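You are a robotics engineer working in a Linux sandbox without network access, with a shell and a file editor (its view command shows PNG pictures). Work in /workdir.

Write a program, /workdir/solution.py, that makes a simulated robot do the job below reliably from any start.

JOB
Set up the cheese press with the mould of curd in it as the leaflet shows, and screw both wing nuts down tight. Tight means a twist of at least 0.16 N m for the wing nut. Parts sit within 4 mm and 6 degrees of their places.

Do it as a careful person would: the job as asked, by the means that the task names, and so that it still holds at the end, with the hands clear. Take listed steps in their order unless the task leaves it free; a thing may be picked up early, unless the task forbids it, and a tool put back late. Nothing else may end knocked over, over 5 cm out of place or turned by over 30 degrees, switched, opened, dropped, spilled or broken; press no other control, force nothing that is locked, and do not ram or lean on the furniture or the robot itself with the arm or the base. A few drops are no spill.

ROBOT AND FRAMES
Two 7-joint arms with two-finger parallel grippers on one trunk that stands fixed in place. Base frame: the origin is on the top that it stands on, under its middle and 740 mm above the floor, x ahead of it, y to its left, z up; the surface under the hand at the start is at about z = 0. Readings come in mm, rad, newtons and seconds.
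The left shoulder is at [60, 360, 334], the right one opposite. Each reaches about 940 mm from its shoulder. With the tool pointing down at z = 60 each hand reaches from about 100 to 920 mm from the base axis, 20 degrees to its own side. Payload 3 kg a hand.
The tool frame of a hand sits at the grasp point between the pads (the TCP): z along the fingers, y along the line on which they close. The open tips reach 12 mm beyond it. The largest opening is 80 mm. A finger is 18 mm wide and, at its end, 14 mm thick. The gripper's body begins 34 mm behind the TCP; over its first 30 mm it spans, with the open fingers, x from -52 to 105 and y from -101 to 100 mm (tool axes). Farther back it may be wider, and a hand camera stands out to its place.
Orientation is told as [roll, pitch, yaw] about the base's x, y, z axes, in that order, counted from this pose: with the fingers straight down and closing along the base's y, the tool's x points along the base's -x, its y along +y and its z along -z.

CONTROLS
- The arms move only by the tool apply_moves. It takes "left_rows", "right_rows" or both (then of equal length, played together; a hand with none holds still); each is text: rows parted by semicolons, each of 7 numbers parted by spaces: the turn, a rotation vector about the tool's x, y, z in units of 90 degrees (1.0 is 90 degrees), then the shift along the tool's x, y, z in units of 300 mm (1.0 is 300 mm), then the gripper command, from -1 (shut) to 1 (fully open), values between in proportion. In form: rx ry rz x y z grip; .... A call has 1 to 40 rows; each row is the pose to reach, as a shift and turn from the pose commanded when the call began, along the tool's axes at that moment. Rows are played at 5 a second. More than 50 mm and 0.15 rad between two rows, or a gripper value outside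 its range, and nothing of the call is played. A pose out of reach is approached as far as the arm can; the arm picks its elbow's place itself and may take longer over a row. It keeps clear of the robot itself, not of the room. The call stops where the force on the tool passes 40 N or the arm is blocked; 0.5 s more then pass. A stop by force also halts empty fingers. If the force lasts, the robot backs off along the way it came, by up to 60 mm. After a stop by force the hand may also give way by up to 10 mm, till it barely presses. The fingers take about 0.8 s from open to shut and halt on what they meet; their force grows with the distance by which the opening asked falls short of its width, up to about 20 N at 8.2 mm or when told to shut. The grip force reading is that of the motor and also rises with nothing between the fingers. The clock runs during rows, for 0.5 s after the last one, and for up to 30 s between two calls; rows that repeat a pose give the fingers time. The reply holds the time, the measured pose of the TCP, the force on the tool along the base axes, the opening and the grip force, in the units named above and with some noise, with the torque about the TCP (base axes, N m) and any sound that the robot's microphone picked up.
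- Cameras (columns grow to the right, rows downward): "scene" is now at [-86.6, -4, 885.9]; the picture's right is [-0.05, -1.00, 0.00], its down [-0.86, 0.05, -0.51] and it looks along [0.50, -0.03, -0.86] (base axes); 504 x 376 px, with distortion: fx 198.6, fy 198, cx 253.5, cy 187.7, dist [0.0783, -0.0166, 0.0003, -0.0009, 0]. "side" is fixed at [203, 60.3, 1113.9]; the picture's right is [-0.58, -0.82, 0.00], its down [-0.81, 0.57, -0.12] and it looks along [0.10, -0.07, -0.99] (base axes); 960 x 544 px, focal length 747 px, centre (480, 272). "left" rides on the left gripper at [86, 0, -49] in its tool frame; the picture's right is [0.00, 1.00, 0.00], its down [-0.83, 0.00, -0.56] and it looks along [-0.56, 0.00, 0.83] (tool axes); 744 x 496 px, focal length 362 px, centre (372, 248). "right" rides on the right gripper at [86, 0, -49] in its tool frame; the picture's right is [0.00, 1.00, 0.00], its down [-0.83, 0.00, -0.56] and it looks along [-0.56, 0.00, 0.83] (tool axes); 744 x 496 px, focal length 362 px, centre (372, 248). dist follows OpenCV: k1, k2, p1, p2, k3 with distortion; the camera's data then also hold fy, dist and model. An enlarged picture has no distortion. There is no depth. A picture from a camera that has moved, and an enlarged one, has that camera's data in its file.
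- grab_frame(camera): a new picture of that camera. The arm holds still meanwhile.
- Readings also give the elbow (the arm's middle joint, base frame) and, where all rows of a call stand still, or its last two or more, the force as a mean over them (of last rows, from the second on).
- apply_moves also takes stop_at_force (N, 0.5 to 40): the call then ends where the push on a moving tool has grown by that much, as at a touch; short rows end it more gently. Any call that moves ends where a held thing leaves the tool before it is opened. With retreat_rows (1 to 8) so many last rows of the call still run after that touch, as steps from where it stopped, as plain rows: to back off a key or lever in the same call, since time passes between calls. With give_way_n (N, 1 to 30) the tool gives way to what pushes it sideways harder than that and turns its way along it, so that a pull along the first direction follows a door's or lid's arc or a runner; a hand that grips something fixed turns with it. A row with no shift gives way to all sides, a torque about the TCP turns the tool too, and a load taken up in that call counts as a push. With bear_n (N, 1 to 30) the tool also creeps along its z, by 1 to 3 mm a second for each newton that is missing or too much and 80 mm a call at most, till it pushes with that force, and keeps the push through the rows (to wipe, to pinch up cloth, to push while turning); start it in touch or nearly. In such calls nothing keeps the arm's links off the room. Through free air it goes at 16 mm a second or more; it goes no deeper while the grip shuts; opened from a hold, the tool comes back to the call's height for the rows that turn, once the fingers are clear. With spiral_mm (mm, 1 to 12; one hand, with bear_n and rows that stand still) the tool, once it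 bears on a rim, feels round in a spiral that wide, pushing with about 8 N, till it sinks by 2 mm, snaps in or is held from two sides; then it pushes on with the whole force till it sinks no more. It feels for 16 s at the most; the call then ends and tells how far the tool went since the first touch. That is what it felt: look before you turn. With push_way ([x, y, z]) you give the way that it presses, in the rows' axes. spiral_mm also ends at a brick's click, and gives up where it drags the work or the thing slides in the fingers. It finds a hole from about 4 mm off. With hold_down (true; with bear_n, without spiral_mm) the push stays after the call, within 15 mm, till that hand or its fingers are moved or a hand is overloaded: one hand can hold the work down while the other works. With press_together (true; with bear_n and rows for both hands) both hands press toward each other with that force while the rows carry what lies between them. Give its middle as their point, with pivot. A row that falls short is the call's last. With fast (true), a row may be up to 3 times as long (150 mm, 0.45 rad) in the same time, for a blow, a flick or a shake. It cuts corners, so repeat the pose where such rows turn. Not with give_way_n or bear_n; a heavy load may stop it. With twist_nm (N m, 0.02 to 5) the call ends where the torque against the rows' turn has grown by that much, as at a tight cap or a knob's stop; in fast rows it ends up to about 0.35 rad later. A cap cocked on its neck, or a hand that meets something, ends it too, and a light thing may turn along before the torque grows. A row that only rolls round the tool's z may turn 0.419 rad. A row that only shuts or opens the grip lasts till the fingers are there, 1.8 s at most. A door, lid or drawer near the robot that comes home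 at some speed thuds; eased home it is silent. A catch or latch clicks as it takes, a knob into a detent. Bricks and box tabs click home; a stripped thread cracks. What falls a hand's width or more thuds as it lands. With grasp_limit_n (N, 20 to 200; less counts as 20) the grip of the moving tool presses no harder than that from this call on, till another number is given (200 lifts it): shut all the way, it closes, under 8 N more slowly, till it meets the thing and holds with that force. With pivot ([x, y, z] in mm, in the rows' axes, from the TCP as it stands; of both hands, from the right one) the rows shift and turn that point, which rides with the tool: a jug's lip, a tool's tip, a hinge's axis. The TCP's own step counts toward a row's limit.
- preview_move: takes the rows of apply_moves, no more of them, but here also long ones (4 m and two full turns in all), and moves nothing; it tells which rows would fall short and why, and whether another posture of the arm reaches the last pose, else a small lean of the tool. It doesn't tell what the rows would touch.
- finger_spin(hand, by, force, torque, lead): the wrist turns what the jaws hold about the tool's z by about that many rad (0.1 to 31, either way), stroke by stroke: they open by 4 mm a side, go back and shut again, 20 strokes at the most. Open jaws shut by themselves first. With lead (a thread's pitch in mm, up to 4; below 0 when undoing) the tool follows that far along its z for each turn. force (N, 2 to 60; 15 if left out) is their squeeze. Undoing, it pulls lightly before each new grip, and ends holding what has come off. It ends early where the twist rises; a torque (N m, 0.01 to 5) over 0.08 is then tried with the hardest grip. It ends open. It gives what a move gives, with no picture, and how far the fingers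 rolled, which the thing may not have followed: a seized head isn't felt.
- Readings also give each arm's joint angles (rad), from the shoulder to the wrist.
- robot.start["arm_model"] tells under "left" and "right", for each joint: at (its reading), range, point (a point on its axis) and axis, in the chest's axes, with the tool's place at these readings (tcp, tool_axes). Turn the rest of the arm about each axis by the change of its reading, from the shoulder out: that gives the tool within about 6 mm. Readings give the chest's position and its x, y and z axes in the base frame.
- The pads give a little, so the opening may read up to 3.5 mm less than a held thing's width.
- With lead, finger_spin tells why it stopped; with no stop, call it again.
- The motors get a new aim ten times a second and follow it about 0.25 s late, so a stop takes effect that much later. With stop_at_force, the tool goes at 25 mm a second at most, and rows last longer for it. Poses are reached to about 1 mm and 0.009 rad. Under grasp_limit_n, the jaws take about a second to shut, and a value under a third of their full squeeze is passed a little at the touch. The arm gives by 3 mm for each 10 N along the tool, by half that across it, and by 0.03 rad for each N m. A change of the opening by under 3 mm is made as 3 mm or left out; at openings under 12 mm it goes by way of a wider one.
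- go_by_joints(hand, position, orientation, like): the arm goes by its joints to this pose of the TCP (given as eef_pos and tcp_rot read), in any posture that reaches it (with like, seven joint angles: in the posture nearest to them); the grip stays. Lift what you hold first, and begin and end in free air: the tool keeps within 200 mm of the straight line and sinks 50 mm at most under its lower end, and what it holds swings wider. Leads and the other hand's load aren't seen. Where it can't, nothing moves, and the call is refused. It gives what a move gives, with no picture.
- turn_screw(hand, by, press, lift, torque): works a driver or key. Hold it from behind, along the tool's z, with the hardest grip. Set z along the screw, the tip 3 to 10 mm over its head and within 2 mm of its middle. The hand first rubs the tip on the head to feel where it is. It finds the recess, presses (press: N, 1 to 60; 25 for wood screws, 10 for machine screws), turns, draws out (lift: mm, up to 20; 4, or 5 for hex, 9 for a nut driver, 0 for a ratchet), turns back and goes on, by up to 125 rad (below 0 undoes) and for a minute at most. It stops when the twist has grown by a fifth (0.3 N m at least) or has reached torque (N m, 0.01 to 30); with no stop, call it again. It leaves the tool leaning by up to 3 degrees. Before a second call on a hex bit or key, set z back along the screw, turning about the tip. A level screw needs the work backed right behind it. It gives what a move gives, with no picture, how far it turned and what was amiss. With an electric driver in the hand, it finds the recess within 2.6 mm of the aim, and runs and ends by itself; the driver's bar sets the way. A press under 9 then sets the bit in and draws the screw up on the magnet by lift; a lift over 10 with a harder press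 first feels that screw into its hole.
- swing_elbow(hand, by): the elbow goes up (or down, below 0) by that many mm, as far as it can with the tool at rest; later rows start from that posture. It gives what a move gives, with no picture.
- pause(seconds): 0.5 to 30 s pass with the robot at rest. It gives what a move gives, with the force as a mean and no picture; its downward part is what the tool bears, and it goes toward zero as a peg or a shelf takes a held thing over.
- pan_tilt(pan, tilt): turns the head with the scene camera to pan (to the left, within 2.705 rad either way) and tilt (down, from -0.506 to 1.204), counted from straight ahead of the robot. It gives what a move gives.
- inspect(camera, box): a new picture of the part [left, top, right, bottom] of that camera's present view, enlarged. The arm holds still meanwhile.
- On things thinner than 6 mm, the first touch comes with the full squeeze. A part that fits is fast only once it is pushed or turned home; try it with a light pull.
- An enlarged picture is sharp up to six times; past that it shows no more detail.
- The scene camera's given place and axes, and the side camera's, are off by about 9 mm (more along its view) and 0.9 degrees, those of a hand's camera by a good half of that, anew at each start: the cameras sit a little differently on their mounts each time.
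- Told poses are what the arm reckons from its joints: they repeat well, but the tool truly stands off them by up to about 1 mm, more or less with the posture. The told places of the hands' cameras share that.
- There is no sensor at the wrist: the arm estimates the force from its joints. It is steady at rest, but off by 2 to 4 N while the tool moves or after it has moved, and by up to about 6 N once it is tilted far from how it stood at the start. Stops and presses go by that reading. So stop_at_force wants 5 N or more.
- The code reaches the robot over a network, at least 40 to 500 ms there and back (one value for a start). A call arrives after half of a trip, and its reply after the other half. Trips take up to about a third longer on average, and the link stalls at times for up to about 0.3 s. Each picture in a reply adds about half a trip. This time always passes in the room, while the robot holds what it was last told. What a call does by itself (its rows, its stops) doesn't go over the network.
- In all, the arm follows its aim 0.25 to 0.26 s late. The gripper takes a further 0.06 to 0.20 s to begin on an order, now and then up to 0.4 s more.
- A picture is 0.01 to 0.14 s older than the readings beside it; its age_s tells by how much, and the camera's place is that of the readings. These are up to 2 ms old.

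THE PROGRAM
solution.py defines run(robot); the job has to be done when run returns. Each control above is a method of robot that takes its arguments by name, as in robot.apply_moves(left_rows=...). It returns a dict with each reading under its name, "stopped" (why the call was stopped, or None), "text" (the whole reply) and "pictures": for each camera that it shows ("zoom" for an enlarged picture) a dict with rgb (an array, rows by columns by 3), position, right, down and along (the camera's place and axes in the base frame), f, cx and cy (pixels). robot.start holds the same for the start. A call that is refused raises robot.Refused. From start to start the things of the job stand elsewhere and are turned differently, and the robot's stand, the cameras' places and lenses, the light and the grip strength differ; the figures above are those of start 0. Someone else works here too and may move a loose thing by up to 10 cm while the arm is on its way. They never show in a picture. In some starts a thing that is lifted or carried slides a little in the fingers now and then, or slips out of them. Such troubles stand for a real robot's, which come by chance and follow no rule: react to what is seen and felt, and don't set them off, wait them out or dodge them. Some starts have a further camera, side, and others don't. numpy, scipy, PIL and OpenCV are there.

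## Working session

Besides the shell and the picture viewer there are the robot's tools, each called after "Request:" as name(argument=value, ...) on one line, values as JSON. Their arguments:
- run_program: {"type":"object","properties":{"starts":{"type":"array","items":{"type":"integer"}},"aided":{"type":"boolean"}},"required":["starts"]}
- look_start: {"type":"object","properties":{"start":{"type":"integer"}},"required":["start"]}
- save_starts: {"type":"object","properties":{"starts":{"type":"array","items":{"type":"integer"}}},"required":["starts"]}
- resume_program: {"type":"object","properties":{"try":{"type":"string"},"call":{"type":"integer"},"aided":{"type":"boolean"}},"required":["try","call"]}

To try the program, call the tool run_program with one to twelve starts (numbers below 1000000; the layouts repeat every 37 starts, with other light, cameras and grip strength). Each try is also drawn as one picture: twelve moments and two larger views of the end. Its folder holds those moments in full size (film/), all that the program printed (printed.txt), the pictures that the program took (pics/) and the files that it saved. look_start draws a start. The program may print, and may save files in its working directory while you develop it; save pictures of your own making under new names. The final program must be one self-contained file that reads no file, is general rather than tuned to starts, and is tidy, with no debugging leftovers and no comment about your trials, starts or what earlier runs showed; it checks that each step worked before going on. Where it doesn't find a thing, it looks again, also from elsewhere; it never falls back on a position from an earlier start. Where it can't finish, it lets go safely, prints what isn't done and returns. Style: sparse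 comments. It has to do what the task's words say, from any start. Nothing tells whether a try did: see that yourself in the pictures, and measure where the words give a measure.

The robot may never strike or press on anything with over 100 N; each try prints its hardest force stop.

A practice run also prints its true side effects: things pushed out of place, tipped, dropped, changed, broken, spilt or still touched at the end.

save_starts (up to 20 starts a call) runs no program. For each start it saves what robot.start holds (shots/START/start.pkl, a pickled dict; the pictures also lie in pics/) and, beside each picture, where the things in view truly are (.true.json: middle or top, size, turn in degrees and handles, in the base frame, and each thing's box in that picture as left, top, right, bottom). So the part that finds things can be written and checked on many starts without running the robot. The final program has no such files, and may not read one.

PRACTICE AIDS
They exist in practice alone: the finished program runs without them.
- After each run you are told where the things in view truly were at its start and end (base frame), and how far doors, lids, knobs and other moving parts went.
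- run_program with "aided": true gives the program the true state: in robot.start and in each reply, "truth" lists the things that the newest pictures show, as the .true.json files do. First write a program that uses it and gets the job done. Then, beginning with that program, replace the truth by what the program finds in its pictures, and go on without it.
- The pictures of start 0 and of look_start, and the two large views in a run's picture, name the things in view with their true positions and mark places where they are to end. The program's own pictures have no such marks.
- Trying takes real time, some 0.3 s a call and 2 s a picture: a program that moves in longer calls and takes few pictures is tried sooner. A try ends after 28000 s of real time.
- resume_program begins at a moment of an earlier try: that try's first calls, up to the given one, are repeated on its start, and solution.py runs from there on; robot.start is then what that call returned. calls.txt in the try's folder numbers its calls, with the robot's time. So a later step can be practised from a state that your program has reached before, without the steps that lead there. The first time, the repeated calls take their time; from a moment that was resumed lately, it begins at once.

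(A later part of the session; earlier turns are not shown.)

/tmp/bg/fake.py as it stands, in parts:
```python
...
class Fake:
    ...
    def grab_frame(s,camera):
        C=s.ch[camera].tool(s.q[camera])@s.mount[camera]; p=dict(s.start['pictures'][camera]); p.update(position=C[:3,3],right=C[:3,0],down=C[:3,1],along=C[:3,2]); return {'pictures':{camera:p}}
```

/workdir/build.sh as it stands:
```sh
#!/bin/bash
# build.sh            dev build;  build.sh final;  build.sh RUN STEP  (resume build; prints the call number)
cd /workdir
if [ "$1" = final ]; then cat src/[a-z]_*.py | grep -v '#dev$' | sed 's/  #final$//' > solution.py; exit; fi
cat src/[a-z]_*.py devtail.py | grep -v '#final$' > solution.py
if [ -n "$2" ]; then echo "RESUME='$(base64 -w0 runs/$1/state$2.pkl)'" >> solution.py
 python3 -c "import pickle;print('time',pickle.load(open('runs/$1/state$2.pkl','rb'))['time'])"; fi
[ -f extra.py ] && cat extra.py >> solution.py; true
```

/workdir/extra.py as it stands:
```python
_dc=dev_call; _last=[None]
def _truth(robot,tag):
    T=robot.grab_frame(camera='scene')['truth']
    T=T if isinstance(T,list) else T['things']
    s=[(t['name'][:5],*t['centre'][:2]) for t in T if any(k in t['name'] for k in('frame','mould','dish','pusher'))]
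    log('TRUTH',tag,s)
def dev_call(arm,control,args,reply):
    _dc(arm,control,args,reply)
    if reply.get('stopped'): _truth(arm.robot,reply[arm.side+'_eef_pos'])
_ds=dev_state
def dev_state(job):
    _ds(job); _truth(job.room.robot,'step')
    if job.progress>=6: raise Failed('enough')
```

```bash
cd /workdir && cat pt.sh; cat src/c_parts.py; sed -n '/STEP 5/,/STEP 7/p' runs/055_start241/log.txt | cut -c1-170 | head -120
```

```text
#!/bin/bash
# offline planner test on two cores
a=(); b=(); i=0; for n in "$@"; do if ((i++%2)); then b+=($n); else a+=($n); fi; done
cd /workdir; (OMP_NUM_THREADS=1 python3 /tmp/p.py ${a[@]} > /tmp/p1.out 2>&1 & OMP_NUM_THREADS=1 python3 /tmp/p.py ${b[@]} > /tmp/p2.out 2>&1; wait)
sort -n /tmp/p1.out /tmp/p2.out | python3 -c "
import sys,re
for l in sys.stdin:
    p=l.strip().split(' | '); print(p[0],' | '.join(x for x in p[1:] if 'R' in x or 'FAIL' in x or x.count('~')>1 or '[' in x or 'unseen' in x or any(float(v)>2.2 for v in re.findall(r'[lr>](\d\.\d)',x))),p[-1].split()[-1] if len(p)>1 else '')"


# ------------------------------------------------------------------- parts

UPRIGHT, ON_SIDE = np.eye(3), turn(EX * PI / 2)


class Grasp:
    """A tool pose on a part, the opening at which the pads meet it, and the opening to come and go with.

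    Where room is short the hand comes shifted or askew, and the closing fingers draw the part into place.
    """

    def __init__(self, T, width, ajar, cost, final, entry=None, wide=None, rough=False):
        self.T, self.width, self.ajar, self.cost, self.final = T, width, ajar, cost, final
        self.inside, self.rough = ajar < width, rough
        self.entry, self.wide = T if entry is None else entry, min(wide or ajar, 80)

    def holds_at(self, opening):
        return opening > 2.5 if self.rough else abs(opening - self.width) < 3.7

    def purchase(self, held):
        """How much of the pads lies on a part that is given in the tool's axes."""
        pad = np.mgrid[-8:9:2, 0:1, -7:12:2].reshape(3, -1).T + EY * (self.width / 2 + 14 * self.inside)
        return (held.distance(np.vstack([pad, pad * (1, -1, 1)])) < 2).sum()


def shifted(holds, shift):
    return [Grasp(g.T, g.width, g.ajar, g.cost + 1.5, g.final, g.T @ pose(EY * side), g.ajar + 2 * shift)
            for g in holds for side in (shift, -shift)]


def askew(holds, height):
    """Grasps that swing a lying roll round a point on its axis."""
    pivot = pose(EZ * height)
    swings = [pivot @ spin(EX, angle) @ inv(pivot) for angle in (0.4, -0.4)]
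    return [Grasp(g.T, g.width, g.ajar, g.cost + 1.5, g.final, S @ g.T, g.ajar + 7) for g in holds for S in swings]


def grasps(at, width, ajar, pitches=(0,), backs=(0,), cost=0.0, frame=np.eye(4), final=True):
    """Grasps that close along y with the pads' middle at a point, pitched (degrees) and drawn back (mm).

    A final grasp is one with which the part may be put into the press.
    """
    return [Grasp(frame @ pose(at, turn(EY * np.radians(pitch)) @ DOWN) @ pose((0, 0, -3 - back)), width, ajar,
                  cost + min(max(pitch / 50, -pitch / 35), 1.2) + back / 15, final and -52 < pitch < 72)
            for pitch in pitches for back in backs]


def end_grasps(length, ajar, backs):
    """Grasps that close along the axis of a part that lies on its side."""
    frame = pose((0, 0, length / 2)) @ spin(EX, PI / 2)
    return grasps((0, 0, 0), length, ajar, (0, 7.5), backs, 1, frame, False)


class Part(Model):
    """A kind of loose part: its shape and colour, how it may lie, and how it may be held."""

    def __init__(self, name, colour, solids, holds=(), turns=24, flips=False, rests=(UPRIGHT,), raised=0, tilt=0.1,
                 stays_level=False, play=1.6):
        super().__init__(solids)
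        self.name, self.colour, self.rests, self.raised, self.tilt = name, colour, rests, raised, tilt
        self.holds, self.stays_level = sorted(holds, key=lambda grasp: grasp.cost), stays_level
        self.round, self.play = turns > 2, play
        self.turns = np.array([spin(EZ, 2 * PI * k / turns) for k in range(turns)])
        self.flip = pose((0, 0, self.height), turn(EX * PI)) if flips else None
        self.alike = np.vstack([self.turns, self.flip @ self.turns]) if flips else self.turns
        half = (self.high - self.low) / 2
        count = 1 if half[0] < 3 * half[1] else 7
        centres = self.middle + np.outer(np.linspace(-1, 1, count), EX) * (half[0] - half[0] / count)
        self.cover = np.column_stack([centres, np.full(count, cdist(self.corners, centres).min(1).max())])
        points = np.random.default_rng(0).uniform(self.low, self.high, (2000, 3))
        self.body = points[self.distance(points) < 0][:90]
        self.level = self.body[:, 2].mean() + raised

    def apart(self, A, B):
        """How far any point of the part has to go from one pose to another that looks the same."""
        if self.round:
            ends = np.outer((self.middle[2] - self.reach, self.middle[2] + self.reach), EZ)
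        else:
            ends = self.corners
        return norm(spread(A @ self.alike, ends) - apply(B, ends)).max(1).min()

    def nearest_alike(self, T, near, spins=False):
        """Of the poses at which the part looks as it does at T, the one nearest to another pose."""
        if not (self.round or spins):
            return min(T @ self.alike, key=lambda option: gap(option, near)[1])
        if self.flip is not None and T[:3, 2] @ near[:3, 2] < 0:
            T = T @ self.flip
        return pose(T[:3, 3], swing(near[:3, 2], T[:3, 2]) @ near[:3, :3])


SWEEP, FREE_RUN, PITCH = 4.3, 24, 1.5
ROD_AT, ROD_TOP, THREAD_LENGTH, BASE_TOP, MAT_TOP = 95, 245, 30, 30.5, 12
LEANS = (0, 15, -15, 30, -25, 42, 51, 58)
STEEP = (-40, -50, -60, 66, 78, 90)


def bar(half_width, z0, z1, bore):
    return [box(-113, 113, -half_width, half_width, z0, z1, [(x, 0, bore) for x in (-ROD_AT, ROD_AT)])]


MAT = Part("mat", "mat", [box(-154.5, 154.5, -419.6, 419.6, 1.4, 10.6)], turns=2, tilt=1e-4)
FRAME = Part("frame", "red wood", [box(-120, 120, -75, 75, 1, 28.7), Cylinder(71.5, 28.7, 35.3, 67)]
             + [Cylinder(4.9, 28.7, ROD_TOP - 0.8, at=(x, 0)) for x in (-ROD_AT, ROD_AT)], turns=2, tilt=0.02)
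THREAD = Model([Cylinder(4, -0.01, 0), Cylinder(5, -29.6, -2.3)])
DISH = Part("whey dish", "blue", [Cylinder(65.9, 0.8, 23.2, 62.1), Cylinder(62.2, 0.8, 5.7)],
            [g for y in (-64, 64) for g in grasps((0, y, 18.5), 4, 20, LEANS, (0, 4))], stays_level=True)
DRAIN = Part("drain plate", "white", [Cylinder(60.5, 0.5, 7.7), Cylinder(54.5, 7.7, 21.5, 50.9)],
             grasps((0, 0, 19), 73.6, 58) + grasps((0, 0, 20), 73.6, 58, LEANS[1:6], (3,), 0.5), stays_level=True)
MOULD = Part("mould", "curd or white", [Cylinder(50.1, 0.4, 84.6, 46.7), Cylinder(46.8, 0.4, 63)],
             grasps((0, 0, 77), 65.8, 48) + grasps((0, 0, 78), 65.8, 48, LEANS[1:6], (1,), 0.5), stays_level=True)
FOLLOWER = Part("follower", "green", [Cylinder(46, 0.6, 9.7), Cylinder(24.4, 9.7, 27.4, 20.8)],
                grasps((0, 0, 21), 48.4, 57, LEANS + (62,), (0, 4, 8)))
PUSHER = Part("pusher", "pale wood", [Cylinder(20, 0.9, 54.1)],
              grasps((0, 0, 36), 39.8, 56, LEANS + STEEP) + grasps((0, 0, 42), 39.8, 56, LEANS + STEEP, (0, 7), 0.3)
              + end_grasps(55, 70, (0,)),
              flips=True, rests=(UPRIGHT, ON_SIDE))


def bar_holds(z, width, backs):
    """Grasps toward one end of a bar, so that the camera sees the hole there; and some in its middle."""
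    spots = [(-14, 28, 0), (-10, 40, 0.2), (-19, 16, 0.4), (-26, 4, 0.8), (-30, -10, 1), (-34, 28, 0.6),
             (-42, 14, 1.2), (-48, 0, 1.8), (-52, 28, 1.8)]
    holds = [g for x, pitch, cost in spots for g in grasps((x, 0, z), width, width + 14, (pitch,), backs, cost)]
    holds += grasps((0, 0, z), width, width + 14, LEANS[:4], backs, final=False)
    return holds + shifted(holds, 13)


def spring_holds():
    """By one end, round the middle, or end to end."""
    middle = grasps((0, 0, 16), 19, 34, (-70, -58, -45, 70, 80, 90), (6,), 0.3, final=False)
    middle += grasps((0, 0, 16), 19, 34, (-45, -39), (10,), 0.8, final=False)
    end = grasps((0, 0, 19), 19, 34, LEANS + STEEP) + grasps((0, 0, 25), 19, 34, LEANS + STEEP, (0, 6), 0.3)
    end += grasps((0, 0, 24.5), 19, 34, (53, 56), (8,), 0.5)
    return end + end_grasps(32, 46, (2, 5, 8)) + middle + askew(middle, 16)


def nut_holds():
    """By the wings' tips, by one wing, or by the two faces of the hub."""
    tips = grasps((0, 0, 15.5), 49.5, 64, range(-170, 181, 10), (2, 4, 6, 9),
                  frame=spin(EZ, PI / 2), final=False)
    wing = [g for x in (-17, 17) for g in grasps((x, 0, 19), 4.3, 20, LEANS, (4,), 0.7, final=False)]
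    faces = [g for side in (PI / 2, -PI / 2) for g in grasps(
        (0, 0, 0), 12, 26, range(-40, 41, 10), (3, 8, 13.5), 1, pose((0, 0, 6)) @ spin(EX, side), False)]
    return grasps((0, 0, 17), 49.5, 64, frame=spin(EZ, PI / 2)) + tips + wing + faces + shifted(faces, 12)


WOODEN_BAR = Part("wooden bar", "pale wood", bar(20, 0.3, 17.7, 5.7), bar_holds(13, 40, (0,)),
                  turns=2, flips=True, raised=7, tilt=0.05)
METAL_BAR = Part("metal bar", "steel", bar(14.1, 0.4, 7.6, 5.9), bar_holds(4, 28, (2, 8)),
                 turns=2, flips=True, raised=7, tilt=0.05)
WASHER = Part("washer", "black", [Cylinder(11.9, 0.5, 6.5, 5.5)], grasps((0, 0, 3.5), 24, 38, LEANS, (3, 7.5)),
              flips=True, raised=6, tilt=0.05, play=1.0)
SPRING = Part("spring", "red", [Coil(8.05, 1.47, [(-3.25, 1.45), (-2.25, 4.6), (2.25, 27.4), (3.25, 30.55)])],
              spring_holds(), flips=True, rests=(UPRIGHT, ON_SIDE))
WING = [(9, 2.7), (13.5, 2.7), (24.8, 11.8), (24.8, 21.6), (18.6, 23.8), (9, 12)]
NUT = Part("wing nut", "brass", [Cylinder(9.5, 0.5, 11.5, 5.3)]
           + [Prism(WING, -2.15, 2.15, frame=spin(EZ, angle) @ spin(EX, PI / 2)) for angle in (0, PI)],
           nut_holds(),
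           turns=2, rests=(UPRIGHT, turn(EX * PI), turn(EX * 2.4), *[turn(EY * a) @ ON_SIDE for a in (0, 0.37, -0.37)]))

# The leaflet's order: each part, its place along the frame, and how far above its foot the next one sits.
STEPS = [(DISH, 0, 5.5), (DRAIN, 0, 8), (MOULD, 0, 55), (FOLLOWER, 0, 10), (PUSHER, 0, 55), (WOODEN_BAR, 0, 18),
         (WASHER, ROD_AT, 7), (WASHER, -ROD_AT, 7), (SPRING, ROD_AT, 32), (SPRING, -ROD_AT, 32), (METAL_BAR, 0, 8),
         (WASHER, ROD_AT, 7), (WASHER, -ROD_AT, 7), (NUT, ROD_AT, 0), (NUT, -ROD_AT, 0)]
TIGHTENING = (14, 13, 14, 13)
[456] === STEP 5 wooden bar
[460]   posture right [ 0.31 -0.12  0.39 -1.56 -0.25  1.03 -0.11] got [ 0.24 -0.12  0.46 -1.55 -0.24  1.03 -0.12]
[467]   s53 locate 0.95/74 0.76
[469]   s54 locate 0.90/92 0.68
[474]   s55 locate 0.94/62 0.60
[477]   stop apply_moves the force on the tool changed by as much as was as [-2.5  1.3  3.8]
[477] SETBACK the fingers met something on their way to the wooden bar
[482] SETBACK no arm can take the wooden bar where it lies
[482] SETBACK no arm can take the wooden bar where it lies
[485]   route left 2 0.80 direct 0.80
[492]   posture left [ 0.95 -0.18 -1.45 -1.94  0.16  1.29  0.82] got [ 0.92 -0.13 -1.45 -1.93  0.19  1.28  0.78]
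[499]   posture left [-0.06 -0.05  0.43 -2.01 -0.28  1.16 -0.21] got [ 0.01 -0.05  0.37 -2.01 -0.28  1.16 -0.21]
[501]   posture left [-0.34  0.15  1.05 -1.88 -0.45  1.09 -0.53] got [-0.3   0.14  1.   -1.88 -0.45  1.09 -0.54]
[517]   posture right [-0.78 -0.2   1.26 -2.02 -0.18  1.33 -0.84] got [-0.72 -0.17  1.22 -2.02 -0.2   1.32 -0.82]
[526]   posture right [ 0.16  0.01 -0.89 -1.84  0.11  1.15  0.11] got [ 0.09  0.02 -0.82 -1.83  0.12  1.15  0.11]
[528] listed [('wooden bar', [380.0, 109.0, 32.0]), ('metal bar', [380.0, -227.0, 26.0]), ('washer', [419.0, -419.0, 24.0]), ('washer', [366.0, -419.0, 23.0]), ('washer',
[550]   s56 locate 0.95/74 0.75
[552]   s57 locate 0.92/92 0.68
[554]   s58 locate 0.93/77 0.75
[559]   s59 locate 0.93/61 0.60
[563]   stop apply_moves the force on the tool changed by as much as was as [-3.2 -0.5  4. ]
[563] SETBACK the fingers met something on their way to the wooden bar
[570]   posture left [ 0.04  0.16 -0.6  -2.55  0.7   2.51  0.32] got [-0.04  0.15 -0.52 -2.55  0.68  2.52  0.34]
[572]   posture left [ 0.21  0.16 -0.74 -2.61  1.66  2.81  1.05] got [ 0.15  0.15 -0.68 -2.61  1.67  2.82  1.05]
[572]   s60 locate 0.93/73 0.78
[574]   s61 locate 0.90/84 0.73
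[579]   s62 locate 0.81/63 0.57
[582] pick wooden bar left [380.65 109.47  30.86] tilt 0.00 pitch 28.00
[585] opening 40.00 40
[589]   s63 hold 0.74/50 0.74 [-0.27 -0.49 -0.05 -0.27  0.22 -0.35]
[589] purchase 148 148
[589]   route left 4 3.10 direct 2.00
[598]   s64 press 0.54/73 [ 1.08  0.18  0.   -0.    0.   -0.31]
[608]   s65 hold 0.76/47 0.76 [-0.04  0.44  0.02  0.46  0.18  0.18]
[608]   s66 guide 0.56/284 [ 0.15  0.23 -0.26 -0.    0.    0.69]
[615]   s67 hold 0.73/47 0.73 [0.01 0.04 0.03 0.12 0.08 0.01]
[620] entry 0 [0. 0. 0.] -13.99 False
[620]   s68 hold 0.73/47 0.73 [-0.01 -0.15 -0.01  0.02 -0.05  0.14]
[625]   stop apply_moves the force on the tool changed by as much as was as [-3.7  0.5  1.2]
[625] entry 0 [0. 0. 0.] -4.19 True
[625]   s69 hold 0.50/47 0.50 [ 0.01 -0.39  0.05  0.06 -0.91  0.24]
[630]   stop apply_moves the force on the tool changed by as much as was as [-3.7  1.8  2.3]
[630] entry 1 [0.32 0.5  0.  ] -1.21 True
[630]   s70 hold 0.49/47 0.49 [-0.1  -0.12 -0.17  0.21  0.46  0.42]
[636]   stop apply_moves the force on the tool changed by as much as was as [-3.1  0.1  2.1]
[636] entry 2 [-0.28  0.53  0.  ] -4.38 True
[636]   s71 hold 0.42/50 0.42 [-0.13 -0.29 -0.16  0.42  0.27 -0.09]
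[640]   stop apply_moves the force on the tool changed by as much as was as [-2.3 -0.7  0.4]
[640] entry 3 [-0.6   0.03  0.  ] 1.18 True
[640]   s72 hold 0.53/47 0.53 [ 0.16  0.21 -0.01  0.22 -0.68  0.64]
[645]   stop apply_moves the force on the tool changed by as much as was as [-2.8 -2.8  1.9]
[645] entry 4 [-0.32 -0.5   0.  ] -2.70 True
[645]   s73 hold 0.48/49 0.48 [ 0.21 -0.24 -0.04 -0.27 -0.71 -0.16]
[651]   stop apply_moves the force on the tool changed by as much as was as [-3.2 -0.2  2.1]
[651] entry 5 [ 0.28 -0.53  0.  ] -1.13 True
[651]   s74 hold 0.54/47 0.54 [-0.03  0.09 -0.2  -0.3   0.42  0.01]
[656]   stop apply_moves the force on the tool changed by as much as was as [-1.6 -1.1  2.4]
[656] entry 6 [ 0.6  -0.03  0.  ] -0.76 True
[656]   s75 hold 0.53/48 0.53 [ 0.09 -0.22  0.06  0.12 -0.42  0.12]
[661]   stop apply_moves the force on the tool changed by as much as was as [-4.  -5.8 -2.5]
[661] entry 7 [-0.5   1.09  0.  ] -0.43 True
[661]   s76 hold 0.51/47 0.51 [-0.42  0.25 -0.29  0.37  0.38  0.16]
[665]   stop apply_moves the force on the tool changed by as much as was as [-2.9 -3.1 -0.9]
[665] entry 8 [-0.98  0.7   0.  ] 3.09 True
[665]   s77 hold 0.56/47 0.56 [ 0.53 -0.06 -0.08 -0.08 -0.09  0.  ]
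[670]   stop apply_moves the force on the tool changed by as much as was as [-0.6 -2.1  1.2]
[670] entry 9 [-1.19  0.11  0.  ] -2.95 True
[670]   s78 hold 0.50/50 0.50 [ 0.   -0.2  -0.01 -0.31 -0.94 -0.19]
[677]   stop apply_moves the force on the tool changed by as much as was as [-3.1 -1.8  2. ]
[677] entry 10 [-1.09 -0.5   0.  ] -8.41 True
[677]   s79 hold 0.50/48 0.38 [ 1.3   0.17 -2.82 -0.23 -3.44 -0.32]
[685] entry 11 [-0.7  -0.98  0.  ] -14.58 False
[685]   s80 hold 0.48/48 0.48 [ 0.12 -0.11 -0.04 -0.18  0.17  0.09]
[690]   stop apply_moves the force on the tool changed by as much as was as [-3.  -0.2  2.2]
[690] height wooden bar 0.51 entry 81.51 drop 0.02
[699]   s81 seated 0.74/123 0.59 [-0.    0.43 -0.01  1.58 -0.05  0.05]
[699] === STEP 6 washer
[699]   route left 4 3.00 direct 3.00
[708]   posture left [ 0.54  0.09 -1.07 -1.8   0.08  1.4  -0.71] got [ 0.49  0.09 -1.01 -1.8   0.07  1.39 -0.71]
[717]   posture right [-0.12  0.19 -0.   -2.43 -0.09  2.12 -0.04] got [-0.06  0.19 -0.06 -2.44 -0.08  2.13 -0.06]
[717]   s82 locate 0.74/79 0.71
[719]   s83 locate 0.83/85 0.79
[721]   s84 locate 0.70/85 0.69
[726]   s85 locate 0.76/85 0.74
[729] pick washer right [ 419.07 -419.86   24.13] tilt 0.00 pitch 30.00
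[731] opening 22.70 24
[735]   s86 hold 0.90/68 0.90 [-0.12  0.2  -0.15 -0.05 -0.1  -0.03]
[735] purchase 46 44
[735]   route right 2 0.90 direct 0.90
[740]   s87 press 0.44/361 [-0.92 -0.06 -0.   -0.   -0.    0.55]
[744]   s88 hold 0.88/68 0.88 [ 0.01 -0.01 -0.01  0.01 -0.    0.01]
[744]   s89 guide 0.61/402 [-0.11 -0.11 -0.4  -0.   -0.   -0.03]
[748]   s90 hold 0.86/68 0.86 [-0.04  0.    0.02 -0.   -0.   -0.  ]
[753] entry 0 [0. 0. 0.] -7.85 False
[753]   s91 hold 0.74/68 0.74 [-0.02 -0.02  0.04  0.01  0.03  0.01]
[756] height washer 11.32 entry 63.51 drop 7.99
[764]   s92 seated 0.70/133 0.54 [-0.29 -0.11  0.89 -0.2   0.87  0.  ]
[764] === STEP 7 washer
```

```bash
cd /workdir && awk 'NR<4' runs/055_start241/calls.txt | cut -c1-200; grep -nE ' (59[0-9]|60[0-9]|619|620|69[0-9])\.[0-9]' runs/055_start241/calls.txt | cut -c1-130 | head -50; cat rs.sh
```

```text
1 1.9 s apply_moves
2 3.9 s apply_moves
3 5.8 s go_by_joints
325:325 591.7 s go_by_joints
326:326 593.9 s go_by_joints
327:327 596.1 s go_by_joints
328:328 598.5 s go_by_joints
329:329 598.8 s grab_frame
330:330 599.9 s apply_moves
331:331 600.1 s inspect
332:332 602.5 s apply_moves
333:333 602.7 s inspect
334:334 605.8 s apply_moves
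335:335 606.0 s inspect
336:336 608.5 s apply_moves
337:337 608.7 s inspect
338:338 609.1 s grab_frame
343:343 620.4 s apply_moves
344:344 620.6 s grab_frame
394:394 690.6 s apply_moves
395:395 691.6 s apply_moves
396:396 696.8 s apply_moves
397:397 697.0 s inspect
398:398 698.7 s apply_moves
399:399 699.0 s inspect
#!/bin/bash
# rs.sh RUN STEP : resume build + call number
t=$(./build.sh $1 $2 | cut -d' ' -f2); awk -v t=$t '$2+0<=t+0.001{n=$1} END{print "call",n}' runs/$1/calls.txt
```

```bash
cd /workdir && mv extra.py /tmp/extra_truth.py; cat > solution.py <<'E'
def run(robot):
    T=robot.grab_frame(camera='scene')['truth']
    T=T if isinstance(T,list) else T['things']
    for t in T:
        if any(k in t['name'] for k in('frame','mould','dish','pusher','wooden','follower','drain')): print({k:v for k,v in t.items() if k!='box'})
E
```

```text
(no output)
```

Request:
resume_program(try="055_start241", call=399, aided=true)

```text
start 241: the program ran to its end; ended at 700 s after 1 calls; force stops 0; side effects: none; picture: runs/057_start241/film.png
truly, at the start (base frame, mm): cheese press frame middle [303.0, -19.0, 133.0], turned 9.0 degrees; whey dish middle [305.0, 225.0, 24.0], turned -90.0 degrees; drain plate middle [462.0, 225.0, 23.0], turned -90.0 degrees; mould of curd middle [526.0, -370.0, 55.0], turned -112.0 degrees; round follower middle [285.0, -320.0, 26.0], turned -90.0 degrees; pusher block middle [435.0, -519.0, 20.0], turned -3.0 degrees; wooden press bar middle [380.0, 108.0, 31.0], turned 0.0 degrees; metal top bar middle [380.0, -228.0, 26.0], turned 0.0 degrees; thick washer middle [260.0, -420.0, 24.0], turned -90.0 degrees; thick washer middle [366.0, -420.0, 24.0], turned -90.0 degrees; pressure spring middle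 [182.0, 327.0, 16.0], turned -9.0 degrees; thick washer middle [313.0, -420.0, 24.0], turned -90.0 degrees; thick washer middle [419.0, -420.0, 24.0], turned -90.0 degrees; pressure spring middle [325.0, 330.0, 28.0], turned -90.0 degrees; wing nut middle [420.0, 327.0, 24.0], turned -90.0 degrees; wing nut middle [490.0, 356.0, 22.0], turned 127.0 degrees
truly, at the end (base frame, mm): cheese press frame middle [302.0, -18.0, 133.0], turned 9.0 degrees; whey dish middle [304.0, -17.0, 53.0], turned -96.0 degrees; drain plate middle [303.0, -16.0, 57.0], turned -111.0 degrees; mould of curd middle [302.0, -15.0, 97.0], turned -74.0 degrees; round follower middle [302.0, -14.0, 123.0], turned -141.0 degrees; pusher block middle [302.0, -13.0, 147.0], turned -25.0 degrees; wooden press bar middle [302.0, -18.0, 183.0], turned -171.0 degrees; metal top bar middle [380.0, -228.0, 26.0], turned 0.0 degrees; thick washer middle [260.0, -420.0, 24.0], turned -90.0 degrees; thick washer middle [366.0, -420.0, 24.0], turned -90.0 degrees; pressure spring middle [182.0, 327.0, 16.0], turned -9.0 degrees; thick washer middle [313.0, -420.0, 24.0], turned -90.0 degrees; thick washer middle [419.0, -420.0, 24.0], turned -90.0 degrees; pressure spring middle [325.0, 330.0, 28.0], turned -90.0 degrees; wing nut middle [420.0, 327.0, 24.0], turned -90.0 degrees; wing nut middle [494.0, 365.0, 17.0], turned 147.0 degrees
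{'name': 'cheese press frame', 'centre': [302.0, -18.0, 133.0], 'size': [240.0, 150.0, 245.0], 'yaw': 9.0, 'tilt': 1, 'foot_top_z': [8.0, 258.0]}
{'name': 'whey dish', 'centre': [304.0, -17.0, 53.0], 'size': [132.0, 132.0, 24.0], 'yaw': -96.0, 'tilt': 1, 'foot_top_z': [40.0, 67.0]}
{'name': 'drain plate', 'centre': [303.0, -16.0, 57.0], 'size': [121.0, 121.0, 22.0], 'yaw': -111.0, 'tilt': 1, 'foot_top_z': [45.0, 70.0]}
{'name': 'mould of curd', 'centre': [302.0, -15.0, 97.0], 'size': [100.0, 100.0, 85.0], 'yaw': -74.0, 'tilt': 1, 'foot_top_z': [53.0, 141.0]}
{'name': 'round follower', 'centre': [302.0, -14.0, 123.0], 'size': [92.0, 92.0, 28.0], 'yaw': -141.0, 'tilt': 1, 'foot_top_z': [108.0, 139.0]}
{'name': 'pusher block', 'centre': [302.0, -13.0, 147.0], 'size': [40.0, 40.0, 55.0], 'yaw': -25.0, 'tilt': 1, 'foot_top_z': [119.0, 175.0]}
{'name': 'wooden press bar', 'centre': [302.0, -18.0, 183.0], 'size': [226.0, 40.0, 18.0], 'yaw': -171.0, 'tilt': 1, 'foot_top_z': [172.0, 194.0]}
```

```bash
cd /workdir && grep -h TRUTH runs/056_start241/log.txt runs/056_start241/printed.txt | cut -c1-250; sed -n '/STEP 0/,/STEP 5/p' runs/055_start241/log.txt | grep -E 'STEP|press|guide|seated|centring|entry|height|SETB' | cut -c1-150; sed -n 343,399p runs/055_start241/calls.txt | tr '\n' ';' | cut -c1-2500
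```

```text
[456] TRUTH step [('chees', 303.0, -19.0), ('whey ', 305.0, -19.0), ('mould', 304.0, -19.0), ('pushe', 303.0, -18.0)]
[477] TRUTH [347.5, 107.9, 41.5] [('chees', 303.0, -19.0), ('whey ', 305.0, -19.0), ('mould', 304.0, -19.0), ('pushe', 303.0, -18.0)]
[564] TRUTH [347.4, 107.7, 41.7] [('chees', 303.0, -19.0), ('whey ', 305.0, -19.0), ('mould', 304.0, -19.0), ('pushe', 303.0, -18.0)]
[652] TRUTH [250.7, -26.4, 189.6] [('chees', 303.0, -19.0), ('whey ', 305.0, -19.0), ('mould', 304.0, -19.0), ('pushe', 303.0, -18.0)]
[662] TRUTH step [('chees', 303.0, -19.0), ('whey ', 305.0, -19.0), ('mould', 304.0, -19.0), ('pushe', 303.0, -18.0)]
[44] === STEP 0 whey dish
[102]   s6 press 0.67/198 [ 0.01 -1.07 -0.   -0.   -0.    0.03]
[106]   s8 guide 0.52/1276 [ 0.1   0.18 -0.02 -0.    0.   -0.  ]
[123] entry 0 [0. 0. 0.] -2.90 False
[125] height whey dish 0.33 entry 5.40 drop -0.00
[140]   s10 seated 0.55/394 0.53 [ 0.96 -0.29 -0.15 -0.21  0.86 -0.  ]
[140] === STEP 1 drain plate
[178]   s16 press 0.75/159 [-0.61  0.88 -0.   -0.   -0.   -0.26]
[182]   s18 guide 0.62/698 [-0.19 -0.2  -0.37  0.   -0.    0.  ]
[200] entry 0 [0. 0. 0.] -7.76 False
[202] height drain plate 1.14 entry 18.30 drop -0.01
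[221]   s20 seated 0.71/547 0.59 [-0.56  0.36  0.39 -0.26 -0.07 -0.  ]
[221] === STEP 2 mould
[258]   s26 press 0.63/283 [ 0.33 -0.3  -0.   -0.   -0.    0.09]
[262]   s28 guide 0.68/1201 [ 0.24 -0.24 -0.44 -0.   -0.   -0.01]
[280] entry 0 [0. 0. 0.] -10.05 False
[280] centring [0.43 0.4 ] [0. 0. 0.]
[283] height mould 0.64 entry 14.10 drop 0.01
[313]   s30 seated 0.58/266 0.52 [-0.05  0.24  1.35 -0.2   0.87 -0.  ]
[313] === STEP 3 follower
[350]   s36 press 0.64/293 [ 0.14  0.35 -0.   -0.   -0.   -0.13]
[354]   s38 guide 0.50/510 [ 1.28  0.41  0.73  0.   -0.    0.  ]
[367] entry 0 [0. 0. 0.] -7.85 False
[371] height follower -0.85 entry 30.20 drop 0.01
[383]   s40 seated 0.63/285 0.62 [-0.08  0.14 -1.22 -0.22 -0.51 -0.  ]
[383] === STEP 4 pusher
[423]   s48 press 0.56/216 [-0.4   0.24 -0.   -0.    0.   -0.09]
[427]   s50 guide 0.64/442 [-0.12 -0.36 -1.12 -0.   -0.   -0.01]
[441] entry 0 [0. 0. 0.] -8.22 False
[444] height pusher 0.88 entry 18.00 drop -0.00
[456]   s52 seated 0.81/106 0.77 [ 0.51  1.06  0.97 -0.26 -0.46 -0.01]
[456] === STEP 5 wooden bar
343 620.4 s apply_moves;344 620.6 s grab_frame;345 622.2 s apply_moves;346 624.8 s apply_moves;347 625.1 s grab_frame;348 626.9 s apply_moves;349 628.0 s apply_moves;350 630.0 s apply_moves;351 630.2 s inspect;352 631.7 s apply_moves;353 632.9 s apply_moves;354 635.6 s apply_moves;355 635.8 s grab_frame;356 637.6 s apply_moves;357 638.8 s apply_moves;358 640.2 s apply_moves;359 640.4 s grab_frame;360 641.8 s apply_moves;361 643.0 s apply_moves;362 645.4 s apply_moves;363 645.7 s grab_frame;364 647.5 s apply_moves;365 648.6 s apply_moves;366 650.6 s apply_moves;367 650.9 s inspect;368 652.3 s apply_moves;369 653.5 s apply_moves;370 655.6 s apply_moves;371 655.8 s grab_frame;372 657.4 s apply_moves;373 658.6 s apply_moves;374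 660.6 s apply_moves;375 660.9 s grab_frame;376 662.3 s apply_moves;377 663.5 s apply_moves;378 664.8 s apply_moves;379 665.1 s inspect;380 666.5 s apply_moves;381 667.6 s apply_moves;382 670.1 s apply_moves;383 670.3 s grab_frame;384 672.1 s apply_moves;385 673.3 s apply_moves;386 676.7 s apply_moves;387 677.0 s inspect;388 679.4 s apply_moves;389 681.0 s apply_moves;390 684.7 s apply_moves;391 685.0 s inspect;392 687.4 s apply_moves;393 689.5 s apply_moves;394 690.6 s apply_moves;395 691.6 s apply_moves;396 696.8 s apply_moves;397 697.0 s inspect;398 698.7 s apply_moves;399 699.0 s inspect;
```

Request:
resume_program(try="055_start241", call=391, aided=true)

```text
start 241: the program ran to its end; ended at 686 s after 1 calls; force stops 0; side effects: press bar is still touched; picture: runs/058_start241/film.png
truly, at the start (base frame, mm): cheese press frame middle [303.0, -19.0, 133.0], turned 9.0 degrees; whey dish middle [305.0, 225.0, 24.0], turned -90.0 degrees; drain plate middle [462.0, 225.0, 23.0], turned -90.0 degrees; mould of curd middle [526.0, -370.0, 55.0], turned -112.0 degrees; round follower middle [285.0, -320.0, 26.0], turned -90.0 degrees; pusher block middle [435.0, -519.0, 20.0], turned -3.0 degrees; wooden press bar middle [380.0, 108.0, 31.0], turned 0.0 degrees; metal top bar middle [380.0, -228.0, 26.0], turned 0.0 degrees; thick washer middle [260.0, -420.0, 24.0], turned -90.0 degrees; thick washer middle [366.0, -420.0, 24.0], turned -90.0 degrees; pressure spring middle [182.0, 327.0, 16.0], turned -9.0 degrees; thick washer middle [313.0, -420.0, 24.0], turned -90.0 degrees; thick washer middle [419.0, -420.0, 24.0], turned -90.0 degrees; pressure spring middle [325.0, 330.0, 28.0], turned -90.0 degrees; wing nut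 middle [420.0, 327.0, 24.0], turned -90.0 degrees; wing nut middle [490.0, 356.0, 22.0], turned 127.0 degrees
truly, at the end (base frame, mm): cheese press frame middle [302.0, -18.0, 133.0], turned 9.0 degrees; whey dish middle [304.0, -17.0, 53.0], turned -96.0 degrees; drain plate middle [303.0, -16.0, 57.0], turned -111.0 degrees; mould of curd middle [302.0, -15.0, 97.0], turned -74.0 degrees; round follower middle [302.0, -14.0, 123.0], turned -141.0 degrees; pusher block middle [302.0, -13.0, 147.0], turned -25.0 degrees; wooden press bar middle [301.0, -18.0, 220.0], turned -171.0 degrees; metal top bar middle [380.0, -228.0, 26.0], turned 0.0 degrees; thick washer middle [260.0, -420.0, 24.0], turned -90.0 degrees; thick washer middle [366.0, -420.0, 24.0], turned -90.0 degrees; pressure spring middle [182.0, 327.0, 16.0], turned -9.0 degrees; thick washer middle [313.0, -420.0, 24.0], turned -90.0 degrees; thick washer middle [419.0, -420.0, 24.0], turned -90.0 degrees; pressure spring middle [325.0, 330.0, 28.0], turned -90.0 degrees; wing nut middle [420.0, 327.0, 24.0], turned -90.0 degrees; wing nut middle [494.0, 365.0, 17.0], turned 147.0 degrees
{'name': 'cheese press frame', 'centre': [302.0, -18.0, 133.0], 'size': [240.0, 150.0, 245.0], 'yaw': 9.0, 'tilt': 1, 'foot_top_z': [8.0, 258.0]}
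{'name': 'whey dish', 'centre': [304.0, -17.0, 53.0], 'size': [132.0, 132.0, 24.0], 'yaw': -96.0, 'tilt': 1, 'foot_top_z': [40.0, 67.0]}
{'name': 'drain plate', 'centre': [303.0, -16.0, 57.0], 'size': [121.0, 121.0, 22.0], 'yaw': -111.0, 'tilt': 1, 'foot_top_z': [45.0, 70.0]}
{'name': 'mould of curd', 'centre': [302.0, -15.0, 97.0], 'size': [100.0, 100.0, 85.0], 'yaw': -74.0, 'tilt': 1, 'foot_top_z': [53.0, 141.0]}
{'name': 'round follower', 'centre': [302.0, -14.0, 123.0], 'size': [92.0, 92.0, 28.0], 'yaw': -141.0, 'tilt': 1, 'foot_top_z': [108.0, 139.0]}
{'name': 'pusher block', 'centre': [302.0, -13.0, 147.0], 'size': [40.0, 40.0, 55.0], 'yaw': -25.0, 'tilt': 1, 'foot_top_z': [119.0, 175.0]}
{'name': 'wooden press bar', 'centre': [301.0, -18.0, 220.0], 'size': [226.0, 40.0, 18.0], 'yaw': -171.0, 'tilt': 0, 'foot_top_z': [211.0, 229.0]}
```

Request:
resume_program(try="055_start241", call=344, aided=true)

```text
start 241: the program ran to its end; ended at 621 s after 1 calls; force stops 0; side effects: press bar is still touched; picture: runs/059_start241/film.png
truly, at the start (base frame, mm): cheese press frame middle [303.0, -19.0, 133.0], turned 9.0 degrees; whey dish middle [305.0, 225.0, 24.0], turned -90.0 degrees; drain plate middle [462.0, 225.0, 23.0], turned -90.0 degrees; mould of curd middle [526.0, -370.0, 55.0], turned -112.0 degrees; round follower middle [285.0, -320.0, 26.0], turned -90.0 degrees; pusher block middle [435.0, -519.0, 20.0], turned -3.0 degrees; wooden press bar middle [380.0, 108.0, 31.0], turned 0.0 degrees; metal top bar middle [380.0, -228.0, 26.0], turned 0.0 degrees; thick washer middle [260.0, -420.0, 24.0], turned -90.0 degrees; thick washer middle [366.0, -420.0, 24.0], turned -90.0 degrees; pressure spring middle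 [182.0, 327.0, 16.0], turned -9.0 degrees; thick washer middle [313.0, -420.0, 24.0], turned -90.0 degrees; thick washer middle [419.0, -420.0, 24.0], turned -90.0 degrees; pressure spring middle [325.0, 330.0, 28.0], turned -90.0 degrees; wing nut middle [420.0, 327.0, 24.0], turned -90.0 degrees; wing nut middle [490.0, 356.0, 22.0], turned 127.0 degrees
truly, at the end (base frame, mm): cheese press frame middle [303.0, -19.0, 133.0], turned 9.0 degrees; whey dish middle [305.0, -19.0, 53.0], turned -96.0 degrees; drain plate middle [304.0, -19.0, 57.0], turned -111.0 degrees; mould of curd middle [304.0, -19.0, 97.0], turned -74.0 degrees; round follower middle [304.0, -19.0, 123.0], turned -141.0 degrees; pusher block middle [303.0, -18.0, 147.0], turned -25.0 degrees; wooden press bar middle [301.0, -19.0, 251.0], turned -171.0 degrees; metal top bar middle [380.0, -228.0, 26.0], turned 0.0 degrees; thick washer middle [260.0, -420.0, 24.0], turned -90.0 degrees; thick washer middle [366.0, -420.0, 24.0], turned -90.0 degrees; pressure spring middle [182.0, 327.0, 16.0], turned -9.0 degrees; thick washer middle [313.0, -420.0, 24.0], turned -90.0 degrees; thick washer middle [419.0, -420.0, 24.0], turned -90.0 degrees; pressure spring middle [325.0, 330.0, 28.0], turned -90.0 degrees; wing nut middle [420.0, 327.0, 24.0], turned -90.0 degrees; wing nut middle [494.0, 365.0, 17.0], turned 147.0 degrees
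{'name': 'cheese press frame', 'centre': [303.0, -19.0, 133.0], 'size': [240.0, 150.0, 245.0], 'yaw': 9.0, 'tilt': 1, 'foot_top_z': [8.0, 258.0]}
{'name': 'whey dish', 'centre': [305.0, -19.0, 53.0], 'size': [132.0, 132.0, 24.0], 'yaw': -96.0, 'tilt': 1, 'foot_top_z': [40.0, 67.0]}
{'name': 'drain plate', 'centre': [304.0, -19.0, 57.0], 'size': [121.0, 121.0, 22.0], 'yaw': -111.0, 'tilt': 1, 'foot_top_z': [45.0, 70.0]}
{'name': 'mould of curd', 'centre': [304.0, -19.0, 97.0], 'size': [100.0, 100.0, 85.0], 'yaw': -74.0, 'tilt': 1, 'foot_top_z': [53.0, 141.0]}
{'name': 'round follower', 'centre': [304.0, -19.0, 123.0], 'size': [92.0, 92.0, 28.0], 'yaw': -141.0, 'tilt': 1, 'foot_top_z': [108.0, 139.0]}
{'name': 'pusher block', 'centre': [303.0, -18.0, 147.0], 'size': [40.0, 40.0, 55.0], 'yaw': -25.0, 'tilt': 1, 'foot_top_z': [119.0, 175.0]}
{'name': 'wooden press bar', 'centre': [301.0, -19.0, 251.0], 'size': [226.0, 40.0, 18.0], 'yaw': -171.0, 'tilt': 1, 'foot_top_z': [240.0, 262.0]}
```

```bash
cd /workdir && for d in runs/04[4-9]_* runs/050_* runs/055_*; do [ -f $d/log.txt ] && { printf "%s " $(basename $d); sed -n '/STEP 5 /,/STEP 6 /p' $d/log.txt | grep -E 'entry [0-9]|guide' | awk '{ if ($2=="entry") printf "%s:%s%s ", $3, $(NF-1), substr($NF,1,1); else {gsub(/\]/,"",$NF); printf "(g %s) ", $NF}}' | cut -c1-200; echo; }; done
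```

```text
044_start106 (g 0.58) 0:-13.82F 0:-13.74F (g 0.00) 

044_start84 (g -0.32) 0:-13.68F 0:-13.81F (g 0.01) 

044_start90 (g -0.65) 0:-14.11F 0:-13.77F (g -0.00) 

044_start92 (g -0.49) 0:-13.78F 0:-14.06F (g -0.01) 

044_start93 (g 0.75) 0:-13.63F 0:-13.62F (g -0.00) 

044_start94 (g -0.23) 0:-13.84F 0:-14.00F (g -0.00) 

044_start95 (g 0.22) 0:-14.02F 0:-13.93F (g -0.00) 

044_start96 (g -0.44) 0:-13.59F 0:-14.07F (g 0.00) 

045_start100 (g -0.13) 0:-14.18F 0:-14.06F (g 0.00) 

045_start101 (g 0.82) 0:-13.96F 0:-14.02F (g 0.00) 

045_start102 (g 0.02) 0:-13.90F 0:-13.78F (g 0.01) 

045_start103 (g -0.41) 0:-13.89F 0:-14.28F (g 0.00) 

045_start104 (g 0.18) 0:-13.98F 0:-14.36F (g 0.00) 

045_start97 (g -0.02) 0:-14.20F 0:-13.87F (g -0.00) 

045_start98 (g 0.07) 0:-13.80F 0:-13.93F (g 0.00) 

045_start99 (g 0.03) 0:-14.30F 0:-6.52T 1:-6.85T 2:-7.27T 3:-13.78F (g 0.01) 

048_start105 (g ) 0:-13.96F 0:-13.87F (g 0.00) 

048_start107 (g -0.52) 0:-13.82F 0:-0.83T 1:-13.75F (g 0.00) 

048_start108 (g ) 0:-13.69F 0:-14.08F (g -0.01) 

048_start109 (g -0.55) 0:-13.68F 0:-13.72F (g -0.01) 

048_start110 (g -0.16) 0:-14.06F 0:-13.91F (g 0.00) 

048_start140 (g 0.37) 0:-13.71F 0:-13.86F (g -0.00) 

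048_start141 (g -0.53) 0:-13.90F 0:-13.63F (g -0.00) 

048_start164 (g -0.92) 0:-13.93F 0:-13.80F (g -0.00) 

049_start222 (g -0.37) 0:-14.18F 0:-13.55F (g 0.00) 

049_start223 (g -0.05) 0:-14.01F 0:-14.31F (g 0.00) 

049_start224 (g -0.06) 0:-14.10F 0:-14.26F (g -0.00) 

049_start225 (g ) 0:-14.41F 0:-14.18F (g 0.00) 

049_start226 
049_start227 (g 0.25) 0:-14.21F 0:-13.96F (g -0.00) 

049_start228 (g 0.61) 0:-14.07F 0:-13.69F (g -0.01) 

049_start229 (g 0.04) 0:-13.90F 0:-13.41F (g 0.01) 

055_start230 (g ) 0:-14.25F 0:-14.46F (g -0.00) 

055_start241 (g 0.69) 0:-13.99F 0:-4.19T 1:-1.21T 2:-4.38T 3:1.18T 4:-2.70T 5:-1.13T 6:-0.76T 7:-0.43T 8:3.09T 9:-2.95T 10:-8.41T 11:-14.58F (g 0.02) 

055_start254 (g 0.96) 0:-14.05F 0:-13.85F (g -0.00) 

055_start596484 (g 0.21) 0:-13.98F 0:-13.74F (g -0.00) 
```

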